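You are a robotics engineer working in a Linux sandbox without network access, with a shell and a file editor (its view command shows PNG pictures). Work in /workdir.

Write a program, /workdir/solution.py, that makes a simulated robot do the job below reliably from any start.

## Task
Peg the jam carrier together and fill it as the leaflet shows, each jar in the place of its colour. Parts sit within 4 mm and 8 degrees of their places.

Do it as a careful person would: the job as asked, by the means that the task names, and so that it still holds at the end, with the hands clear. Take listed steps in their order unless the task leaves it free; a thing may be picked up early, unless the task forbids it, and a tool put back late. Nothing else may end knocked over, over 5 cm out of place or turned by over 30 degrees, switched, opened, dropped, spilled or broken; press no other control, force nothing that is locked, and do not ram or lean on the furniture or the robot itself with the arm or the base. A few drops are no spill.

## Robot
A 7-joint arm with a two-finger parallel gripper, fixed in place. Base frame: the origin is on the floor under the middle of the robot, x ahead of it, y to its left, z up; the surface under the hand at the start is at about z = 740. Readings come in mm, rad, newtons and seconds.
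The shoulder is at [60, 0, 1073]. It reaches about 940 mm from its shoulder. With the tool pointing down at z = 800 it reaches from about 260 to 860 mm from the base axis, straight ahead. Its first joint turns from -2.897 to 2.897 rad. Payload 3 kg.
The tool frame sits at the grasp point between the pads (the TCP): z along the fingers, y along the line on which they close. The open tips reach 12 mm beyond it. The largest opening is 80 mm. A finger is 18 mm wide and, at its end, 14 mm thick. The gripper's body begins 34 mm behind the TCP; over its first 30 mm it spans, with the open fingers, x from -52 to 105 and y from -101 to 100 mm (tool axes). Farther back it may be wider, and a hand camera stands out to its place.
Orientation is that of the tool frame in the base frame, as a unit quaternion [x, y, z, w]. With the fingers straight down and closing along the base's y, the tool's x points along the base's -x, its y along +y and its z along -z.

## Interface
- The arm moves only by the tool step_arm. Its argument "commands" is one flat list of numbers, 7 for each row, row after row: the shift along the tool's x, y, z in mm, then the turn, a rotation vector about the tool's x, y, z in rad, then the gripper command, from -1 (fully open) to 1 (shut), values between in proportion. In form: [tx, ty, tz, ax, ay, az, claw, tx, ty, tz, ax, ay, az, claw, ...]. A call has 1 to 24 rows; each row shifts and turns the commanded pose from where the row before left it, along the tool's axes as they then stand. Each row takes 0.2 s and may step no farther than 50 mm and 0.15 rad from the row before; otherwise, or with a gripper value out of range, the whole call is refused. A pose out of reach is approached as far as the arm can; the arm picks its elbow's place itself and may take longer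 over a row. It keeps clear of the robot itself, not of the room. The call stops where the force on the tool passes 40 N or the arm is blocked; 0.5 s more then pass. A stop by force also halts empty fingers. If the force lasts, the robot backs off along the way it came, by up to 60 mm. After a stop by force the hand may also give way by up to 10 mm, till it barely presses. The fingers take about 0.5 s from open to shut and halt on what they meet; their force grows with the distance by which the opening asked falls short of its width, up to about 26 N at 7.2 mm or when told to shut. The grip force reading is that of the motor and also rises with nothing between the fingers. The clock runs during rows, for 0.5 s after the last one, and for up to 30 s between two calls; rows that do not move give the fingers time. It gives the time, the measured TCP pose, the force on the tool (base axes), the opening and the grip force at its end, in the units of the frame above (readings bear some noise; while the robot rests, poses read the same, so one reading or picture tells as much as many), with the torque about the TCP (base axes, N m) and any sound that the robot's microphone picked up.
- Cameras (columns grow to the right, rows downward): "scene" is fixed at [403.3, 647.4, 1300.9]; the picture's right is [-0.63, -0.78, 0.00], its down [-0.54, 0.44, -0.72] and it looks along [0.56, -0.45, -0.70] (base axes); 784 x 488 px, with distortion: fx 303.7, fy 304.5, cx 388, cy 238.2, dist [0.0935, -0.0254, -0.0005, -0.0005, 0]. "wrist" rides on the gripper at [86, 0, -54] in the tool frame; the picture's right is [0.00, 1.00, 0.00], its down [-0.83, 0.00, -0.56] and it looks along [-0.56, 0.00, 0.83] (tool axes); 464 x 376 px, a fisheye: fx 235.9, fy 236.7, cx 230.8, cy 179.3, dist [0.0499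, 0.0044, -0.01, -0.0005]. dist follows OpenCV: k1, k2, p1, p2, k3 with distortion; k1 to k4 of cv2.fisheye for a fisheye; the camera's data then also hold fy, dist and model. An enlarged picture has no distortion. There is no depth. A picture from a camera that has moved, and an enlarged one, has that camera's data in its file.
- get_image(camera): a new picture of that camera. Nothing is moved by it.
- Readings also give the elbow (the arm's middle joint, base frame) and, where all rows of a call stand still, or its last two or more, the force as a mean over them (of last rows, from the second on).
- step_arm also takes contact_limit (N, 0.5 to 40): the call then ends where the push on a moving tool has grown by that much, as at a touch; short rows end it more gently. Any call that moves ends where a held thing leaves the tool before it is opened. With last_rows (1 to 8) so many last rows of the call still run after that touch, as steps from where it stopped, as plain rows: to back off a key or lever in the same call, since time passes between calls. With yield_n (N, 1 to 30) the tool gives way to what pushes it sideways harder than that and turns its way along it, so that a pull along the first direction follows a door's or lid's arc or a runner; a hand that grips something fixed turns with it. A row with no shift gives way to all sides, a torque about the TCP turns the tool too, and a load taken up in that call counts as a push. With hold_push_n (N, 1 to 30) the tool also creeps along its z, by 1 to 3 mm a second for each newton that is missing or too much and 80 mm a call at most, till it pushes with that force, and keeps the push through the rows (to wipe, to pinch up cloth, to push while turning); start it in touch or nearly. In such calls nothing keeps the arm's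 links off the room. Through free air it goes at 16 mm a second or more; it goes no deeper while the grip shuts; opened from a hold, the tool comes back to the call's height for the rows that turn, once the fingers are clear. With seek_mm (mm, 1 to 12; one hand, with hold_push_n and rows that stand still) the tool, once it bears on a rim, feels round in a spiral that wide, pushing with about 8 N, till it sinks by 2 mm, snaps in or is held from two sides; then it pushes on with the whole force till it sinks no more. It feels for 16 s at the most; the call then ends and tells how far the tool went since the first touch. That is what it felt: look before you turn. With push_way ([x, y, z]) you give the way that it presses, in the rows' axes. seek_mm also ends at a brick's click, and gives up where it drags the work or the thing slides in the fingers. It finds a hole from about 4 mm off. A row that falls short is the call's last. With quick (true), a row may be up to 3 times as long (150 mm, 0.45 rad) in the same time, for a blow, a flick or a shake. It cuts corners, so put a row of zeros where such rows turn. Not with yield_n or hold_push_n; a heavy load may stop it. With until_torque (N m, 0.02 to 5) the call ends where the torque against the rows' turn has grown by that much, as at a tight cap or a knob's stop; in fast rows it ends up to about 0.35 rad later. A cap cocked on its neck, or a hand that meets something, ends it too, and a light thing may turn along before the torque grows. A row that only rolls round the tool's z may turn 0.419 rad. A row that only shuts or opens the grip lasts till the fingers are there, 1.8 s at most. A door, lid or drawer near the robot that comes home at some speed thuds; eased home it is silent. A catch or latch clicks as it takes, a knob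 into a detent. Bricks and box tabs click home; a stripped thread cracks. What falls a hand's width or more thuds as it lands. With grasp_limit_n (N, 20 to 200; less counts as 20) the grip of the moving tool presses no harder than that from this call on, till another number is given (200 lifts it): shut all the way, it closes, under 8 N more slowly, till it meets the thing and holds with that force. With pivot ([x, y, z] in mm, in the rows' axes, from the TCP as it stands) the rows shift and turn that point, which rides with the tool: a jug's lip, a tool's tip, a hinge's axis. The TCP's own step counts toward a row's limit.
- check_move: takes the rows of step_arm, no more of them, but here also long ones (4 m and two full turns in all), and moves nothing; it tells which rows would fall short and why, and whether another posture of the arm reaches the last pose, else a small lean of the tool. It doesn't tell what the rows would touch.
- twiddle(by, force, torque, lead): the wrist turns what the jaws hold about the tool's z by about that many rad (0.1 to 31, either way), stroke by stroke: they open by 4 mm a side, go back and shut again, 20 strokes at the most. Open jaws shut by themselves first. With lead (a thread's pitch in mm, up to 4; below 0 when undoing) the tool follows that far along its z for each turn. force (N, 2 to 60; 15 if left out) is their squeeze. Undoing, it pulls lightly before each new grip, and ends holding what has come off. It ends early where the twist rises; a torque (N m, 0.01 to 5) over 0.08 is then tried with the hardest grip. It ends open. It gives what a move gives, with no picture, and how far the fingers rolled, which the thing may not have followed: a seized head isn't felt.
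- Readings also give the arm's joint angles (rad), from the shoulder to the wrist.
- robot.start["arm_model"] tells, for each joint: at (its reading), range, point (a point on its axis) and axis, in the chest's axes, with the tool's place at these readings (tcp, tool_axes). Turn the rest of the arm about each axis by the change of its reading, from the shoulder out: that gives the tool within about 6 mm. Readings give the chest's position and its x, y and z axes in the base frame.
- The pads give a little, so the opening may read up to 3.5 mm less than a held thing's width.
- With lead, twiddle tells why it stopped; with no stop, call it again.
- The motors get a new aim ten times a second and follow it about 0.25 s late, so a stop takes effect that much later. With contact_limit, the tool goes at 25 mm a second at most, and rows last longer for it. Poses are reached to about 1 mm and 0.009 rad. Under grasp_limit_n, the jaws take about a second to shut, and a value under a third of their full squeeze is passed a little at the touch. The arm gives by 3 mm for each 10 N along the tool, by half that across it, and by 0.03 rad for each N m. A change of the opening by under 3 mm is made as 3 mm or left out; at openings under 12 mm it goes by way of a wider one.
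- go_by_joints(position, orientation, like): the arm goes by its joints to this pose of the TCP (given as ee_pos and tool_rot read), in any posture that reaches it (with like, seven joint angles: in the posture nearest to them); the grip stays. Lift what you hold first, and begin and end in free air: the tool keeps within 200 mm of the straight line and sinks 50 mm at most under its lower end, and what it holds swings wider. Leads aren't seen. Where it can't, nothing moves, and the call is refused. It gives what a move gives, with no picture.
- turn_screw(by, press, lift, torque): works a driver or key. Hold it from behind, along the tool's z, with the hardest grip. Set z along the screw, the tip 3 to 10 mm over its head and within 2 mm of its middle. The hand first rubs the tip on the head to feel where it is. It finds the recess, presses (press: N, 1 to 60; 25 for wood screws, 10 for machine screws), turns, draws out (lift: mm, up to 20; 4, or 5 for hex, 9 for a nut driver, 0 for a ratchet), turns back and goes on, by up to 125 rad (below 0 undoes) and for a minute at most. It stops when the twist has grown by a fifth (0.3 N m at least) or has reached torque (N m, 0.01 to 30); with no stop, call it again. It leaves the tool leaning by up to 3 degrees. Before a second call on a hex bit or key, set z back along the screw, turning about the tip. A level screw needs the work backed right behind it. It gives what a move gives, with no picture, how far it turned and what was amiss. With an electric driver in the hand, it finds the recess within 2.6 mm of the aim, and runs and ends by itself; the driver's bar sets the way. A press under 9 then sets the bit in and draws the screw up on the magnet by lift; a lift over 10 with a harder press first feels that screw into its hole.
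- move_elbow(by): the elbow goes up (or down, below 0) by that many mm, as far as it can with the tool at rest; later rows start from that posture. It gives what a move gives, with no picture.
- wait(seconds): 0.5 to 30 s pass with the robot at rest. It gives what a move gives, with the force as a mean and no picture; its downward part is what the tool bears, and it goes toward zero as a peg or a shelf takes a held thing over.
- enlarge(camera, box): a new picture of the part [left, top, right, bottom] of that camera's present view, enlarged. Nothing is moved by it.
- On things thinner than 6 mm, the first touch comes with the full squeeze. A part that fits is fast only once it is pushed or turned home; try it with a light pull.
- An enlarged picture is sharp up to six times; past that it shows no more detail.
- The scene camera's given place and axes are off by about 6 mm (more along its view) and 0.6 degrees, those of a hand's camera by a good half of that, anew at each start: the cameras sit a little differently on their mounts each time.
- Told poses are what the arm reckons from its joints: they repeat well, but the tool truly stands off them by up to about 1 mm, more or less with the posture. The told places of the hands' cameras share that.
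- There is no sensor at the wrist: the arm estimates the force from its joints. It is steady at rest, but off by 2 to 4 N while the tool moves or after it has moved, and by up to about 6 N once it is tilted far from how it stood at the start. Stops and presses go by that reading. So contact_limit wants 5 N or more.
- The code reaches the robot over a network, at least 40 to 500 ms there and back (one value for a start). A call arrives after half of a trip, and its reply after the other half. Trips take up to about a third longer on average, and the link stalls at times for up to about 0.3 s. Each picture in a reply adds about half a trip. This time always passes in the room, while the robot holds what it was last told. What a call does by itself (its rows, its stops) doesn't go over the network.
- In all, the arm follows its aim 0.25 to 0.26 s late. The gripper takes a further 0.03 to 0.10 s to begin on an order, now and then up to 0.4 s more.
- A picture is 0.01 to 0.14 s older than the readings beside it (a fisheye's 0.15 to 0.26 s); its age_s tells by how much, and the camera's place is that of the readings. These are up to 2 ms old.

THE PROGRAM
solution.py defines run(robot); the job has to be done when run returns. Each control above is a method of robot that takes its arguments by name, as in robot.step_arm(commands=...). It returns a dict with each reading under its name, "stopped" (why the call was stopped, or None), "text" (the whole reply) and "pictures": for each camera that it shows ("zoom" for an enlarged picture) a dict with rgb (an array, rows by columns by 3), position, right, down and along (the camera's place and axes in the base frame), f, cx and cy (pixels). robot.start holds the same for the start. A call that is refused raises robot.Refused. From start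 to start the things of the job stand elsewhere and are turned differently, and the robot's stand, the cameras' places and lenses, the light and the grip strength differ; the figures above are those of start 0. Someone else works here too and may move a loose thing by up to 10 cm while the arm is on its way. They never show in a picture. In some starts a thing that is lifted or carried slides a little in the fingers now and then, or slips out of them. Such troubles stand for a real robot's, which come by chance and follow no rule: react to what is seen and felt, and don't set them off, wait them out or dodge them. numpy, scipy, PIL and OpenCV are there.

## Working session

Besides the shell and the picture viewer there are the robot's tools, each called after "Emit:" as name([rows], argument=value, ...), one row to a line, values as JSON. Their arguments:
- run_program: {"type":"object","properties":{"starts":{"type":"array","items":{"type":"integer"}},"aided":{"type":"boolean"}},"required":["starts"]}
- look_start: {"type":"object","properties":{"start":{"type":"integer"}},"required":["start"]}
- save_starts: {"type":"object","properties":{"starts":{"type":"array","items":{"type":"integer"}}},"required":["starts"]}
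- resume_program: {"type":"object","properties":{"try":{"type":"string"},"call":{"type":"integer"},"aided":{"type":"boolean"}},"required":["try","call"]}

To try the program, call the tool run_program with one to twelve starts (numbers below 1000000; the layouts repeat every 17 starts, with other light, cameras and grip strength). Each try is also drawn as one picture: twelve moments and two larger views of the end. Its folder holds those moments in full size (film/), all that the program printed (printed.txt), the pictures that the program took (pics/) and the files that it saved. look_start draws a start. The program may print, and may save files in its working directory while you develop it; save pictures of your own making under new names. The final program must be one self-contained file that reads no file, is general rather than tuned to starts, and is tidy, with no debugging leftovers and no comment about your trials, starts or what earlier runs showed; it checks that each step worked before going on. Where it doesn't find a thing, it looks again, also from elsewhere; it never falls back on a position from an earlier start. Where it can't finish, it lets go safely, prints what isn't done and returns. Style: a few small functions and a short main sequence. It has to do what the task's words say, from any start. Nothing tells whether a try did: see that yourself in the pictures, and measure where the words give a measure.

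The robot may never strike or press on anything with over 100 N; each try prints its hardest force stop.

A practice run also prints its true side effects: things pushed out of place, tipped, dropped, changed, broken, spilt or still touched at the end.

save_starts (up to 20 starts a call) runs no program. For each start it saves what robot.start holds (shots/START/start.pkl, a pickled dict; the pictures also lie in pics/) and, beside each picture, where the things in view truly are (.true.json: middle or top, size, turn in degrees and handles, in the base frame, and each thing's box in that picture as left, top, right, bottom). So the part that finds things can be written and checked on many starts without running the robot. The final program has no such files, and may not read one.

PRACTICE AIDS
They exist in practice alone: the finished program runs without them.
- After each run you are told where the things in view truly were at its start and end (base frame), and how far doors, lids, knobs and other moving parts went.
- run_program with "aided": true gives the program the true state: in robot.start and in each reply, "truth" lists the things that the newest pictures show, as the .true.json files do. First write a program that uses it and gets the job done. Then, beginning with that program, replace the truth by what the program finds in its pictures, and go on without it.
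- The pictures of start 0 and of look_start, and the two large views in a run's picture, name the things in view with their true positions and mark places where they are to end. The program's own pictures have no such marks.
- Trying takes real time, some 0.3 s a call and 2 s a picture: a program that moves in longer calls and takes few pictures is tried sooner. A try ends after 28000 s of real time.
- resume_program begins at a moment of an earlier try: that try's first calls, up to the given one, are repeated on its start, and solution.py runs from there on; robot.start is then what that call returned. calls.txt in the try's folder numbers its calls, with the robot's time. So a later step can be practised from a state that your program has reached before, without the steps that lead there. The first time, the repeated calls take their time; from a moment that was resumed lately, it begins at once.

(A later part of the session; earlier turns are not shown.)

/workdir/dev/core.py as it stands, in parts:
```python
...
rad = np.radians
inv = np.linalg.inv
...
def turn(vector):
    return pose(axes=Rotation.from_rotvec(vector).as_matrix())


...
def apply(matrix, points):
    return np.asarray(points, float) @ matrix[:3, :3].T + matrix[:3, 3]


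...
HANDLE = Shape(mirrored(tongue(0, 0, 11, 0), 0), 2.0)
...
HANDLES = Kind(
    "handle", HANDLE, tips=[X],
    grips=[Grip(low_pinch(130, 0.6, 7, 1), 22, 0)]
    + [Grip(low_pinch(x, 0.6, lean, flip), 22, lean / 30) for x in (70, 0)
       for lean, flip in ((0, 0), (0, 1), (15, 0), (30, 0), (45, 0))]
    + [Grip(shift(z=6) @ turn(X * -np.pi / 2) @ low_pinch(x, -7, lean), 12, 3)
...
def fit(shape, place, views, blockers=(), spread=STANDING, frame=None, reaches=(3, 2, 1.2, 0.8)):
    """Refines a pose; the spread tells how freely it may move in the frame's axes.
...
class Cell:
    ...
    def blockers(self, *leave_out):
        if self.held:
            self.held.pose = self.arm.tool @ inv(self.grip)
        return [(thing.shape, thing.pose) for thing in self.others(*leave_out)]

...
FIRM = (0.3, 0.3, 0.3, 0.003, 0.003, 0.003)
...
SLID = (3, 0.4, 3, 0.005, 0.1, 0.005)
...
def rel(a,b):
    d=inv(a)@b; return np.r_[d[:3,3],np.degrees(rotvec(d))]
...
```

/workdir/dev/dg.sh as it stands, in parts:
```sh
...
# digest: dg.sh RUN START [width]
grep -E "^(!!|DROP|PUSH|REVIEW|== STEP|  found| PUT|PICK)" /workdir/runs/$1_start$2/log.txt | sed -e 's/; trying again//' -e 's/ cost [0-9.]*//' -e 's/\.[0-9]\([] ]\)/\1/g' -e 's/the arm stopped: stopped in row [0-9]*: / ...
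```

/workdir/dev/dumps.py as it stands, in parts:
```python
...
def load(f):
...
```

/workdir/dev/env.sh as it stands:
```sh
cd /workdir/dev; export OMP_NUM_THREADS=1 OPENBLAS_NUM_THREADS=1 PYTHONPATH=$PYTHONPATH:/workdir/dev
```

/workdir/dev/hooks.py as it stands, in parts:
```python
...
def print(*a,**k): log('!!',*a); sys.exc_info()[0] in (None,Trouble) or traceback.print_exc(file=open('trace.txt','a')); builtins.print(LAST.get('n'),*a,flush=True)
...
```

```bash
cd /workdir/dev; . ./env.sh; cat > t59.py <<'E'
from dumps import *
import os
out=[]
for f in sorted(glob.glob('/workdir/runs/*/log.txt')):
    L=open(f).read().split('\n'); run=f.split('/')[-2]; h=False; new=False
    for l in L:
        if l.startswith('PICK'): h='handle' in l; g=l.split('grip ')[1].split()[0]
        if l.startswith('  width'): new=True
        elif new and 'hand [' in l:
            new=False; p=f'/workdir/runs/{run}/v{int(l.split("#")[1]):03d}.pkl'
            if h and os.path.exists(p): out.append((p,g))
for p,g in out:
    try: d=load(p)
    except Exception as e: print(p,e); continue
    if d.held is None or d.held.kind is not HANDLES: continue
    v=d.view; T=v.tool; t=[t for t in d.truth or [] if 'handle' in t['name']]
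    H=T@inv(d.grip); e=apply(inv(H),t[0]['centre'])-(0,0,6) if t else None
    sc=[]
    for a in (-6,-4,-3,-2,-1,0,1,2,3,4,6):
        q,s=fit(HANDLE,T@turn(Y*rad(a))@inv(d.grip),[v],d.blockers(d.held),(3,.4,3,.005,1e-4,.005),T); sc.append(s)
    q,s=fit(HANDLE,H,[v],d.blockers(d.held),SLID,T); s0=fit(HANDLE,H,[v],d.blockers(d.held),FIRM,T)[1]
    print(p[14:],'g',g,e,' '.join('%2d'%(100*s) for s in sc),'| %.2f %.2f'%(s0,s),rel(inv(q)@T,d.grip)[[0,2,4]],apply(inv(H),apply(q,(0,0,6)))-(0,0,6))
E
python3 t59.py | cut -c1-200
```

```text
020_start3/v227.pkl g 0 [-5.8 -0.1 -4.4] 77 95 88 82 90 81 80 76 72 68 58 | 0.80 0.90 [ 0.9 -0.2 -0.6] [-0.7 -0.6 -1.3]
020_start3/v232.pkl g 0 [-1.6  0.5  1.2] 63 74 81 92 95 95 90 88 77 71 57 | 0.96 0.96 [ 0.7 -0.2 -0.5] [-0.6 -0.7 -1. ]
020_start3/v237.pkl g 0 [-0.9  0.4 -6.7] 91 96 93 88 82 87 80 70 65 57 51 | 0.72 0.94 [ 0.7  0.2 -3. ] [-0.1 -0.6 -7.2]
020_start3/v242.pkl g 0 [-5.7 -0.4 -3.7] 72 85 88 85 86 91 84 78 72 71 59 | 0.84 0.85 [ 1.5 -0.4 -1. ] [-1.3 -1.  -1.9]
020_start3/v247.pkl g 0 [-4.3  0.  -2.7] 65 91 94 82 80 88 83 77 73 62 49 | 0.83 0.80 [ 1.   0.2 -0.7] [-0.8 -1.  -1.8]
020_start3/v252.pkl g 0 [-6.1 -0.3 -4.1] 56 90 82 80 78 86 80 75 62 61 54 | 0.77 0.77 [ 1.7 -0.3 -0.8] [-1.5 -0.6 -1.6]
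021_start15/v135.pkl g 0 [ 1.9 -0.2 -0. ] 41 49 54 50 56 88 75 52 54 39 29 | 0.90 0.90 [ 0.9 -0.3  0.1] [ 1.   0.6 -0.1]
021_start3/v128.pkl g 0 [-0.8 -0.7 -0.5] 58 66 66 56 67 82 74 55 48 51 55 | 0.83 0.82 [ 1.2 -0.6  0.2] [ 1.4 -0.4 -0.2]
021_start3/v184.pkl g 0 [  1.3  -0.5 -16.8] 47 50 50 44 46 51 54 54 62 52 64 | 0.52 0.54 [ 0.5 -1.2  0.9] [ 1.   0.8 -1.1]
021_start7/v126.pkl g 0 [0.3 0.7 0.1] 55 51 43 49 50 71 51 46 40 43 33 | 0.71 0.71 [ 0.6 -0.7 -0. ] [0.8 0.3 0.5]
022_start3/v002.pkl g 0 [-0.2  0.6  0.9] 78 84 87 93 93 92 93 85 73 62 49 | 0.93 0.93 [ 0.3 -0.4 -0.1] [0.3 0.2 0.6]
023_start15/v002.pkl g 0 [ 1.  -0.7 -0.3] 74 76 76 80 81 90 70 55 53 52 47 | 0.94 0.94 [-0.1 -0.2  0.2] [-0.  -0.3 -0.3]
024_start11/v006.pkl g 0 [ 1.5 -0.6 -0.2] 65 67 71 75 80 83 77 74 68 48 50 | 0.85 0.83 [-0.   0.1  0. ] [-0.   0.2 -0.2]
024_start11/v147.pkl g 0 [ 1.3 -0.6 -0.3] 79 83 87 92 91 95 95 84 63 57 47 | 0.96 0.96 [ 0.2 -0.1  0.2] [ 0.2 -0.4 -0.3]
024_start2/v179.pkl g 0 [ 2.1 -0.8 -1.2] 69 73 77 85 91 92 91 75 50 41 35 | 0.92 0.93 [0.5 0.4 0.2] [ 0.5  0.1 -0.9]
024_start5/v006.pkl g 0 [0.7 0.2 0. ] 62 68 69 82 80 82 84 82 71 63 44 | 0.83 0.84 [-0.2  0.2  0.3] [-0.2 -0.3 -0.9]
024_start5/v216.pkl g 0 [ 0.4 -0.2 -0.2] 79 83 84 90 91 95 95 93 75 61 46 | 0.95 0.95 [-0.1  0.   0.6] [-0.  -0.3 -1.4]
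024_start6/v130.pkl g 0 [ 0.3 -0.4 -0.6] 64 61 61 73 79 80 77 68 62 48 31 | 0.81 0.81 [ 0.3 -0.2 -0.1] [ 0.3 -0.   0.3]
024_start6/v133.pkl g 0 [ 0.  -0.3 -0.3] 61 63 69 79 77 84 84 78 63 48 34 | 0.85 0.84 [-0.4  0.6  0.3] [-0.4  0.5 -1.3]
024_start6/v136.pkl g 0 [ 0.3 -1.3 -0.3] 64 68 65 79 79 80 86 84 62 54 41 | 0.86 0.86 [-0.8  0.4  0.7] [-0.7  0.2 -1.8]
024_start6/v144.pkl g 0 [  1.2  -0.5 -11.2] 56 54 52 51 47 47 59 58 59 79 58 | 0.52 0.83 [-0.5  0.8  4.6] [  0.4  -0.2 -11.2]
024_start6/v147.pkl g 0 [0.2 0.5 0.1] 64 69 76 76 86 88 88 83 57 50 31 | 0.88 0.89 [-0.1 -0.5  0.3] [ 0.   1.  -0.2]
024_start6/v150.pkl g 0 [ 1.3 -1.4  0.6] 61 69 74 76 79 80 83 80 62 51 42 | 0.82 0.84 [-0.2  0.3  0.2] [-0.2 -0.4 -0.7]
024_start6/v153.pkl g 0 [ 0.5 -1.1 -0.6] 63 66 69 76 79 83 84 80 59 52 37 | 0.85 0.84 [-0.1  0.3  0.6] [-0.1  0.  -1.6]
024_start6/v156.pkl g 0 [ 0.7 -1.7 -0.3] 61 69 73 72 76 82 85 80 57 49 42 | 0.82 0.85 [-0.2  0.8  0.4] [-0.2 -0.5 -1.7]
024_start8/v010.pkl g 5 [14.2  0.2 -2.1] 47 67 78 85 90 91 91 90 54 44 38 | 0.91 0.92 [-0.7  0.8  0.1] [-0.1  0.2 -0.9]
024_start8/v153.pkl g 0 [ 1.6 -0.6 -0.4] 79 84 92 92 92 93 93 86 80 72 45 | 0.93 0.93 [ 1.5 -0.3 -1. ] [1.4 0.6 2.5]
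024_start9/v140.pkl g 0 [ 0.9 -0.8 -0.5] 81 85 90 94 95 96 96 92 87 72 51 | 0.96 0.97 [-0.2 -0.2  0.3] [-0.1 -0.4 -0.5]
/workdir/runs/026_start0/v252.pkl 'junk'
/workdir/runs/026_start10/v198.pkl 'junk'
/workdir/runs/026_start14/v371.pkl 'junk'
/workdir/runs/026_start15/v159.pkl 'junk'
026_start7/v007.pkl g 0 [ 0.6  1.  -0.2] 60 72 72 76 81 84 84 79 69 62 44 | 0.84 0.86 [-0.  -0.1  0.3] [ 0.1  1.  -0.6]
027_start27/v026.pkl g 0 [ 2.3  0.3 -0.7] 56 63 66 66 70 79 69 50 46 40 46 | 0.80 0.81 [-0.3 -0.1  0.1] [-0.3  0.3 -0.2]
028_start17/v144.pkl g 0 [ 0.3 -0.1  0.2] 73 72 75 80 85 96 81 61 57 54 39 | 0.97 0.96 [-0.5  0.2  0. ] [-0.5  0.6 -0.2]
028_start18/v147.pkl g 0 [-1.   0.7  0.5] 73 75 79 86 93 93 90 71 50 49 46 | 0.93 0.93 [ 0.1 -0.4  0. ] [0.2 0.5 0.3]
028_start19/v151.pkl g 0 [ 0.8 -0.1 -0.2] 79 77 81 88 92 92 91 80 74 56 49 | 0.93 0.92 [-0.3  0.1  0.2] [-0.3 -0.3 -0.5]
028_start21/v146.pkl g 0 [ 0.6  0.1 -0.2] 66 66 71 74 84 88 83 58 46 51 47 | 0.88 0.87 [ 0.4 -0.5  0.3] [ 0.5 -0.1 -0.1]
028_start22/v011.pkl g 0 [ 0.7 -0.6  0.4] 62 69 72 70 72 83 82 77 69 46 52 | 0.85 0.86 [ 0.7 -0.9  0.3] [ 0.9 -0.5  0.1]
028_start23/v143.pkl g 0 [ 0.5 -0.7 -0.8] 70 80 81 87 87 91 91 81 65 50 35 | 0.91 0.93 [0.1 0.3 0.5] [ 0.2  0.1 -1.4]
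028_start24/v002.pkl g 0 [ 0.1 -0.4 -0.3] 62 76 76 77 87 94 76 64 57 51 58 | 0.95 0.94 [-0.3 -0.1 -0.1] [-0.3  0.1  0.4]
028_start24/v137.pkl g 0 [ 0.7 -0.4 -0.6] 76 74 70 85 79 97 71 60 56 52 53 | 0.98 0.97 [ 0.2  0.3 -0. ] [ 0.2 -0.6 -0.2]
028_start25/v005.pkl g 9 [-58.6   0.5   0. ] 28 31 38 41 42 43 44 45 44 50 50 | 0.44 0.44 [-0.2  0.4 -0.4] [ 0.  -0.5 -0.4]
028_start25/v180.pkl g 6 [-1.1  0.6 -0. ] 51 64 81 91 97 98 94 74 69 60 45 | 0.97 0.97 [0.  0.1 0.3] [-0.1 -0.4 -0.1]
028_start25/v183.pkl g 0 [ 0.9 -0.3 -0.1] 68 75 80 84 86 96 95 92 65 60 43 | 0.95 0.96 [-0.7  0.2  0.3] [-0.7  0.5 -0.9]
028_start26/v142.pkl g 0 [  0.5  -0.4 -10.9] 71 75 77 75 74 80 75 83 88 94 64 | 0.52 0.88 [-0.7  0.3  4.3] [ 0.2  0.1 -9.9]
029_start35/v149.pkl g 0 [0.5 0.9 0.1] 72 78 82 79 87 88 85 76 61 59 43 | 0.89 0.89 [-0.4  0.2 -0.2] [-0.5  0.1  0.4]
029_start37/v140.pkl g 0 [ 0.6  0.2 -0.1] 71 81 83 87 92 94 93 77 63 53 49 | 0.94 0.94 [ 1.1 -0.4  0.1] [ 1.2 -0.3  0.2]
029_start39/v006.pkl g 0 [ 0.9 -0.1  0.4] 52 52 59 65 69 75 75 66 51 36 39 | 0.77 0.77 [-0.7 -0.1  0.1] [-0.7  0.2 -0.2]
029_start39/v176.pkl g 0 [ 0.4 -0.  -0.1] 61 63 68 75 82 88 83 72 55 42 21 | 0.87 0.88 [-0.7 -0.4  0.1] [-0.6  1.3  0.2]
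029_start40/v136.pkl g 0 [ 1.2 -0.1  0.6] 82 84 82 91 92 93 93 91 79 64 54 | 0.93 0.94 [ 0.3 -0.6  0.4] [ 0.4  0.8 -0.3]
029_start41/v002.pkl g 0 [ 2.2 -0.1 -0.8] 76 78 81 84 85 87 91 91 86 68 53 | 0.87 0.89 [-0.1 -0.5  0.7] [ 0.1  0.5 -1.1]
029_start41/v148.pkl g 0 [ 1.6 -0.1  0.4] 80 85 87 92 95 95 95 92 89 81 50 | 0.95 0.96 [ 0.2 -0.5  0.6] [ 0.3  0.7 -0.8]
029_start42/v005.pkl g 9 [1.3 0.3 0.3] 53 57 61 80 82 97 97 58 88 80 78 | 0.76 0.97 [-0.8  0.5  0.4] [ 0.4  0.1 -0.9]
029_start42/v141.pkl g 6 [1.5 0.3 0.1] 46 64 69 80 84 87 84 73 64 48 38 | 0.87 0.86 [ 0.   0.9 -0.2] [-0.  -0.1 -0.9]
029_start42/v144.pkl g 0 [ 0.   0.4 -0. ] 78 81 86 91 94 95 95 88 71 60 48 | 0.95 0.95 [-0.5  0.1  0.2] [-0.5  0.5 -0.4]
029_start43/v215.pkl g 0 [ 0.9 -0.4 -0.1] 80 83 86 92 93 94 94 93 81 69 61 | 0.94 0.94 [ 0.2 -0.4  0.4] [ 0.3 -0.1 -0.6]
029_start44/v141.pkl g 0 [1.  1.  0.3] 74 81 85 88 92 94 89 80 69 57 49 | 0.94 0.93 [ 0.2 -0.4 -0.1] [0.3 1.4 0.5]
029_start45/v006.pkl g 0 [ 1.   0.4 -0.4] 49 54 56 63 64 69 70 68 53 44 20 | 0.70 0.70 [ 0.7 -0.2  0.8] [ 0.9  0.3 -1.7]
029_start45/v153.pkl g 0 [-0.4  0.6 -0.2] 71 74 76 81 83 86 85 79 56 41 39 | 0.86 0.86 [-0.5 -0.2  0.4] [-0.4 -0.1 -0.6]
029_start46/v145.pkl g 15 [ -3.9  -1.3 -31.7] 69 64 60 59 58 58 56 53 53 50 44 | 0.53 0.72 [ -1.8   0.  -11.2] [ -6.1   0.5 -28.2]
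029_start46/v148.pkl g 0 [ 0.9 -0.9  0.7] 42 57 65 69 74 76 60 50 43 40 40 | 0.78 0.76 [ 0.  -0.6 -0. ] [ 0.1 -0.3  0.6]
042_start1/v040.pkl g 6 [ 1.3  0.6 -1. ] 66 69 70 77 79 76 70 55 50 42 29 | 0.73 0.80 [ 0.1  0.8 -0.9] [ 0.  -0.4 -0.8]
042_start16/v006.pkl g 0 [ 0.5 -1.3  0.5] 49 62 57 71 81 85 85 55 27 54 47 | 0.85 0.85 [ 0.2 -0.6  0.1] [ 0.3 -0.8  0.4]
042_start5/v006.pkl g 0 [-0.  -0.3 -0.6] 62 64 68 72 77 83 85 86 80 67 50 | 0.84 0.85 [-0.3 -0.5  1.1] [-0.  -0.2 -2. ]
042_start8/v005.pkl g 9 [ 0.   0.3 -0.4] 45 56 58 53 78 90 91 59 86 81 74 | 0.90 0.90 [-0.7  0.7  0.6] [ 0.1 -0.1 -0.9]
042_start8/v060.pkl g 9 [ 0.7 -0.3 -1.9] 48 49 56 68 74 82 60 73 71 64 45 | 0.54 0.77 [-0.1  1.5 -0.6] [-0.5  0.8 -1.4]
044_start58/v002.pkl g 0 [0.6 0.2 0.4] 65 66 73 79 84 86 88 86 82 75 53 | 0.83 0.88 [-0.9  0.2  0.8] [-0.8  0.3 -1.9]
044_start58/v147.pkl g 0 [0.8 0.4 0.2] 80 86 90 92 93 96 95 93 86 71 57 | 0.96 0.96 [-0.  -0.1  0.1] [ 0.   0.6 -0.1]
044_start65/v137.pkl g 0 [ 0.5 -0.9 -6.5] 52 52 73 75 80 81 87 89 89 89 81 | 0.45 0.90 [-0.5 -0.6  3.2] [ 0.2  0.6 -6.6]
044_start65/v157.pkl g 0 [ 1.2 -0.9 -0.1] 77 84 85 90 90 91 91 90 83 79 51 | 0.91 0.91 [ 0.1 -0.3 -0.2] [0.1 0.2 0.7]
044_start65/v171.pkl g 0 [ 0.6 -0.9 -1.1] 74 84 84 85 85 84 85 83 83 80 73 | 0.85 0.85 [ 1.2 -0.7  0.3] [ 1.3  0.2 -0.2]
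```

```bash
cd /workdir/runs; for s in 58 63 65; do echo == $s; cat 043_start$s/printed.txt | cut -c1-250; ls 043_start$s | tr '\n' ' '; wc -l 043_start$s/calls.txt; awk '{print $4,$5,$6,$7}' 043_start$s/calls.txt | sort | uniq -c; done; ls 043_start65/film; tail -5 043_start65/calls.txt; cat 043_start65/pics/$(ls 043_start65/pics | sed -n 21p) | head -c 900
```

```text
== 58
there is no clear way; trying again
there is no clear way; trying again
there is no clear way; trying again
there is no clear way. Not done: peg, peg, peg, short divider, short divider, long divider, red jar, red jar, purple jar, purple jar, orange jar, orange jar, handle, peg, peg.
calls.txt film film.png pics printed.txt solution.py 225 043_start58/calls.txt
     54 enlarge   
     30 go_by_joints   
     93 step_arm   
     48 wait   
== 63
the handle has slid in the fingers; trying again
the short divider did not go in; trying again
The carrier is pegged together and filled.
calls.txt film film.png pics printed.txt solution.py 1092 043_start63/calls.txt
    275 enlarge   
    136 go_by_joints   
    429 step_arm   
    252 wait   
== 65
the arm stopped: stopped in row 3: the held thing left the tool; the commanded pose is now the measured one; trying again
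the fingers missed the peg; trying again
the arm stopped: stopped in row 3: the held thing left the tool; the commanded pose is now the measured one; trying again
the arm stopped: stopped in row 3: the held thing left the tool; the commanded pose is now the measured one; trying again
the short divider has slid in the fingers; trying again
the hand cannot get to the place of the jar; trying again
the hand cannot get to the place of the jar; trying again
the hand cannot get to the place of the jar; trying again
the hand cannot get to the place of the jar. Not done: purple jar, orange jar, orange jar, handle, peg, peg.
calls.txt film film.png pics printed.txt solution.py 857 043_start65/calls.txt
    216 enlarge   
    107 go_by_joints   
    341 step_arm   
    193 wait   
00_0s.png
01_48s.png
02_109s.png
03_161s.png
04_236s.png
05_331s.png
06_485s.png
07_688s.png
08_956s.png
09_1117s.png
10_1305s.png
11_1519s.png
853 1501.0 s enlarge
854 1507.2 s step_arm
855 1508.5 s wait
856 1508.8 s enlarge
857 1519.1 s step_arm
{"position": [449.3, 256.1, 1026.2], "right": [-0.5498, 0.8353, -0.0016], "down": [0.8225, 0.5417, 0.1734], "along": [0.1458, 0.0941, -0.9849], "f": 328.9, "cx": 236.7, "cy": 235.6, "age_s": 0.244}
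```

```bash
cd /workdir/runs; grep -h "stop:" */log.txt | sed 's/row [0-9]*/row N/; s/\[.*//' | cut -c1-110 | sort | uniq -c | sort -rn | head; grep -B4 -A3 "stop:.*\(passed\|over\|blocked\|exceed\)" 02[6-9]*/log.txt 03*/log.txt 04*/log.txt | grep -v TRUE | cut -c1-210 | tail -90
```

```text
    190   stop: stopped in row N: the force on the tool changed by as much as was asked; the commanded pos 
     38   stop: stopped in row N: the force on the tool changed by as much as was asked; the commanded po 
     33   stop: stopped in row N: the held thing left the tool; the commanded pose is now the measured one 
      9   stop: it fell short 
      7   stop: stopped in row N: the force on the tool passed its limit at 40 N (the readings are from af 
      1   stop: stopped in row N: the force on the tool passed its limit at 96 N (the readings are from af 
      1   stop: stopped in row N: the force on the tool passed its limit at 67 N (the readings are from af 
      1   stop: stopped in row N: the force on the tool passed its limit at 60 N (the readings are from af 
      1   stop: stopped in row N: the force on the tool passed its limit at 52 N (the readings are from af 
      1   stop: stopped in row N: the force on the tool passed its limit at 49 N (the readings are from af 
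026_start13/log.txt-   hand [0.1 0.1 0.1 0.0 0.0 -0.0] 0.74 car [1.0 0.0 0.2] 0.61 at [0.4 -0.9 100.0 -0.2 -0.0 0.1] F [-4.5 1.3 0.3] #243
026_start13/log.txt- PUT at [511.6 -357.7]
026_start13/log.txt:  stop: stopped in row 4: the force on the tool passed its limit at 40 N (the readings are from af [0.5 0.3 -2.2] call 1624
026_start13/log.txt-!! the arm stopped: stopped in row 4: the force on the tool passed its limit at 40 N (the readings are from after the stop); the commanded pose is now the measured one; trying again
026_start13/log.txt-  BACK 0
026_start13/log.txt- PUT at [476.6 377.3]
--
029_start43/log.txt-   hand [0.5 1.1 -0.7 0.4 -2.6 0.1] 0.95 car [-0.4 0.5 -0.1] 0.77 at [0.7 0.0 3.0 0.3 0.3 0.3] F [-5.4 -3.8 15.2] #125
029_start43/log.txt-   hand [0.5 1.0 -0.7 0.5 -2.6 -0.0] 0.96 car [-0.4 0.4 -0.2] 0.72 at [1.1 0.0 3.2 0.1 0.0 0.3] F [-6.7 -7.3 24.6] #126
029_start43/log.txt:  stop: stopped in row 5: the force on the tool passed its limit at 40 N (the readings are from af [-0.4 0.2 0.6] call 623
029_start43/log.txt-   hand [0.5 1.0 -0.8 0.5 -2.6 0.0] 0.94 car [0.3 0.3 -0.1] 0.79 at [0.7 -0.3 3.2 -0.1 0.1 0.3] F [0.1 0.4 0.2] #127
029_start43/log.txt-   hand [0.5 1.2 -0.8 0.5 -2.6 0.1] 0.96 car [-0.4 -0.2 -0.0] 0.77 at [1.0 0.1 3.0 0.2 0.3 0.3] F [-4.2 -0.9 7.4] #128
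--
029_start44/log.txt-  seated [0.6 -0.5 0.1] 0.80 #138
029_start44/log.txt-== STEP 16 handle call 637 real 1693 clock 999
029_start44/log.txt-  look handle  [-0.7 0.1 -0.0 -0.0 -0.0 0.1] 0.82 #139
029_start44/log.txt-PICK handle  grip 0 cost 0.7 at [309.2 242.1] call 641
029_start44/log.txt:  stop: stopped in row 7: the force on the tool passed its limit at 40 N (the readings are from af [0.4 1.2 -0.2] call 650
029_start44/log.txt-  hover 0.79 [-0.1 -0.4 0.0] #140 
029_start44/log.txt-  width 21.4
029_start44/log.txt-   hand [-0.1 -0.7 -0.1 0.0 0.0 0.2] 0.94 car [0.7 0.5 -0.0] 0.78 at [271.0 1.0 44.8 0.3 -0.0 -0.2] F [0.2 0.5 -0.2] #141
--
039_start4/log.txt:  stop: stopped in row 1: the force on the tool passed its limit at 40 N (the readings are from af [1.0 -0.6 0.9] call 0
--
042_start3/log.txt-   hand [0.1 0.5 0.1 0.0 0.0 -0.0] 0.79 car [-0.2 0.2 -0.0] 0.83 at [0.7 3.0 18.6 -0.0 -0.1 -0.0] F [-1.3 -1.2 9.9] #63
042_start3/log.txt-   hand [0.0 0.4 -0.0 0.0 0.0 -0.0] 0.64 car [0.1 0.4 -0.0] 0.84 at [0.2 4.2 17.9 0.2 0.1 -0.0] F [0.0 1.1 17.6] #64
042_start3/log.txt:  stop: stopped in row 2: the force on the tool passed its limit at 40 N (the readings are from af [-1.7 0.2 3.4] call 456
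042_start3/log.txt-   hand [0.1 0.5 -0.0 0.0 0.0 0.0] 0.63 car [-0.4 -0.7 -0.3] 0.76 at [-0.3 1.2 4.9 -0.3 0.4 0.3] F [-1.6 0.4 3.5] #65
042_start3/log.txt-   hand [0.1 0.4 0.0 0.0 0.0 0.0] 0.72 car [-0.3 -0.2 -0.1] 0.80 at [-0.1 -1.2 12.5 -0.0 -0.1 -0.2] F [-0.1 0.2 1.2] #66
--
042_start5/log.txt-PICK jar purple grip 5 cost 3.8 at [948.9 22.5] call 741
042_start5/log.txt-  hover 0.81 [-0.8 0.2 -4.4] #104 
042_start5/log.txt-  width 53.9
042_start5/log.txt-DROP jar at [940.9 7.4 805.0] call 758
042_start5/log.txt:  stop: stopped in row 1: the force on the tool passed its limit at 40 N (the readings are from af [0.9 0.8 0.0] call 759
042_start5/log.txt-!! DEV DROP; trying again
042_start5/log.txt-REFIND jar
042_start5/log.txt-  likely chg [925.7 15.5 27.1]u-0.0 [908.5 7.1 32.9]u1.0 [889.8 4.0 27.1]u0.0 [788.0 36.3 49.3]u1.0 #105
```

```bash
cd /workdir/runs; grep -B5 -A4 "passed its limit at [5-9]" */log.txt | grep -v TRUE | cut -c1-230; grep -B5 -A3 "passed its limit at 49" */log.txt | grep -v TRUE | cut -c1-230
```

```text
021_start2/log.txt-   hand [0.1 -0.0 0.2 -0.0 0.0 0.0] 0.89 car [-0.8 -0.3 0.1] 0.81 at [0.5 0.2 0.3 0.5 0.1 0.1] F [-0.1 -1.1 2.8] #39
021_start2/log.txt-    car [0.6 -0.1 0.0] 0.78 at  F [0.3 -2.2 0.0] #40
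021_start2/log.txt-  look peg  [-2.8 -0.7 0.0 0.0 -0.0 98.3] 0.89 #41
021_start2/log.txt:  stop: stopped in row 3: the force on the tool passed its limit at 67 N (the readings are from af [-0.3 -0.4 -0.7] call 243
021_start2/log.txt:!! the arm stopped: stopped in row 3: the force on the tool passed its limit at 67 N (the readings are from after the stop); the commanded pose is now the measured one; trying again
021_start2/log.txt-  look peg  [-0.7 1.9 0.0 -0.0 -0.0 -3.1] 0.88 #42
021_start2/log.txt-  look peg  [-0.4 -0.0 0.0 -0.0 -0.0 -0.7] 0.88 #43
021_start2/log.txt-PICK peg  grip 11 cost 3.1 at [526.4 645.6] call 252
021_start2/log.txt-  hover 0.90 [-0.2 0.1 0.4] #44 
--
024_start4/log.txt-PICK jar red grip 0 cost 1.2 at [504.5 519.3] call 523
024_start4/log.txt-  stop: stopped in row 4: the force on the tool passed its limit at 49 N (the readings are from af [-0.9 -1.5 4.2] call 526
024_start4/log.txt-!! the arm stopped: stopped in row 4: the force on the tool passed its limit at 49 N (the readings are from after the stop); the commanded pose is now the measured one; trying again
024_start4/log.txt-  look jar red [0.2 -0.0 -0.0 0.0 -0.0 1.4] 0.89 #107
024_start4/log.txt-PICK jar red grip 0 cost 1.2 at [504.6 519.1] call 529
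024_start4/log.txt:  stop: stopped in row 2: the force on the tool passed its limit at 52 N (the readings are from af [1.9 -0.3 3.3] call 532
024_start4/log.txt:!! the arm stopped: stopped in row 2: the force on the tool passed its limit at 52 N (the readings are from after the stop); the commanded pose is now the measured one; trying again
024_start4/log.txt-  look jar red [5.9 3.5 0.1 -0.0 0.0 -2.0] 0.91 #108
024_start4/log.txt-PICK jar red grip 0 cost 1.2 at [511.4 518.0] call 535
024_start4/log.txt:  stop: stopped in row 3: the force on the tool passed its limit at 96 N (the readings are from af [0.3 1.1 2.0] call 540
024_start4/log.txt:!! the arm stopped: stopped in row 3: the force on the tool passed its limit at 96 N (the readings are from after the stop); the commanded pose is now the measured one; trying again
024_start4/log.txt-  look jar red [-0.2 -0.5 0.0 -0.0 0.0 2.8] 0.88 #109
024_start4/log.txt-PICK jar red grip 0 cost 1.2 at [511.9 518.3] call 543
024_start4/log.txt-  stop: stopped in row 3: the force on the tool passed its limit at 176 N (the readings are from a [0.8 -1.5 3.1] call 549
024_start4/log.txt-!! the arm stopped: stopped in row 3: the force on the tool passed its limit at 176 N (the readings are from after the stop); the commanded pose is now the measured one; trying again
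--
025_start10/log.txt-  examine 0.88 [297.8 464.1 747.2 89.4 -12.5 -12.5] #4 3 call 67
025_start10/log.txt-  found [297.8 464.1 747.2 89.4 -12.5 -12.5]
025_start10/log.txt-  look peg  [0.6 0.0 -0.7 0.0 -0.5 0.0] 0.90 #5
025_start10/log.txt-DRAG peg [291.2 439.6] call 70
025_start10/log.txt-  stop: stopped in row 10: the force on the tool changed by as much as was asked; the commanded po [1.9 3.3 2.8] call 75
025_start10/log.txt:  stop: stopped in row 7: the force on the tool passed its limit at 60 N (the readings are from af [0.6 1.2 0.3] call 76
025_start10/log.txt-  dragged to [272.3 422.6]
025_start10/log.txt-  look peg  [1.3 -0.0 -0.8 -0.0 -2.5 -0.0] 0.35 #6
025_start10/log.txt-REFIND peg
025_start10/log.txt-  likely [288.4 435.9 7.2]u0.0 [344.9 411.6 7.2]u0.0 [379.9 457.9 7.0]u0.0 [287.0 433.6 7.0]u-0.0 #7
--
026_start14/log.txt-  width 21.1
026_start14/log.txt-  carrier 0.25 #408
026_start14/log.txt-!! I cannot see how the handle sits in the fingers; trying again
026_start14/log.txt-  BACK 0
026_start14/log.txt- PUT at [751.1 151.7]
026_start14/log.txt:!! the arm stopped: the force on the tool passed its limit at 61 N (the readings are from after the stop); the commanded pose is now the measured one; trying again
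026_start14/log.txt-REFIND handle
026_start14/log.txt-  likely [858.4 296.9 6.0]u1.0 [829.8 304.2 20.0]u-0.1 [887.7 241.3 11.0]u0.0 [790.9 325.7 6.0]u1.0 #409
026_start14/log.txt-  examine 0.07 [858.8 298.4 740.0 0.0 -0.0 127.2] #410 3 call 2613
026_start14/log.txt-  examine 0.07 [834.3 307.9 760.9 94.0 -33.8 -27.6] #411 3 call 2622
024_start4/log.txt-PICK jar red grip 0 cost 1.2 at [505.4 516.8] call 514
024_start4/log.txt-  stop: stopped in row 3: the force on the tool passed its limit at 104 N (the readings are from a [0.7 -2.9 -2.9] call 519
024_start4/log.txt-!! the arm stopped: stopped in row 3: the force on the tool passed its limit at 104 N (the readings are from after the stop); the commanded pose is now the measured one; trying again
024_start4/log.txt-  look jar red [2.0 -1.4 0.0 0.0 -0.0 -0.7] 0.84 #106
024_start4/log.txt-PICK jar red grip 0 cost 1.2 at [504.5 519.3] call 523
024_start4/log.txt:  stop: stopped in row 4: the force on the tool passed its limit at 49 N (the readings are from af [-0.9 -1.5 4.2] call 526
024_start4/log.txt:!! the arm stopped: stopped in row 4: the force on the tool passed its limit at 49 N (the readings are from after the stop); the commanded pose is now the measured one; trying again
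024_start4/log.txt-  look jar red [0.2 -0.0 -0.0 0.0 -0.0 1.4] 0.89 #107
024_start4/log.txt-PICK jar red grip 0 cost 1.2 at [504.6 519.1] call 529
024_start4/log.txt-  stop: stopped in row 2: the force on the tool passed its limit at 52 N (the readings are from af [1.9 -0.3 3.3] call 532
```

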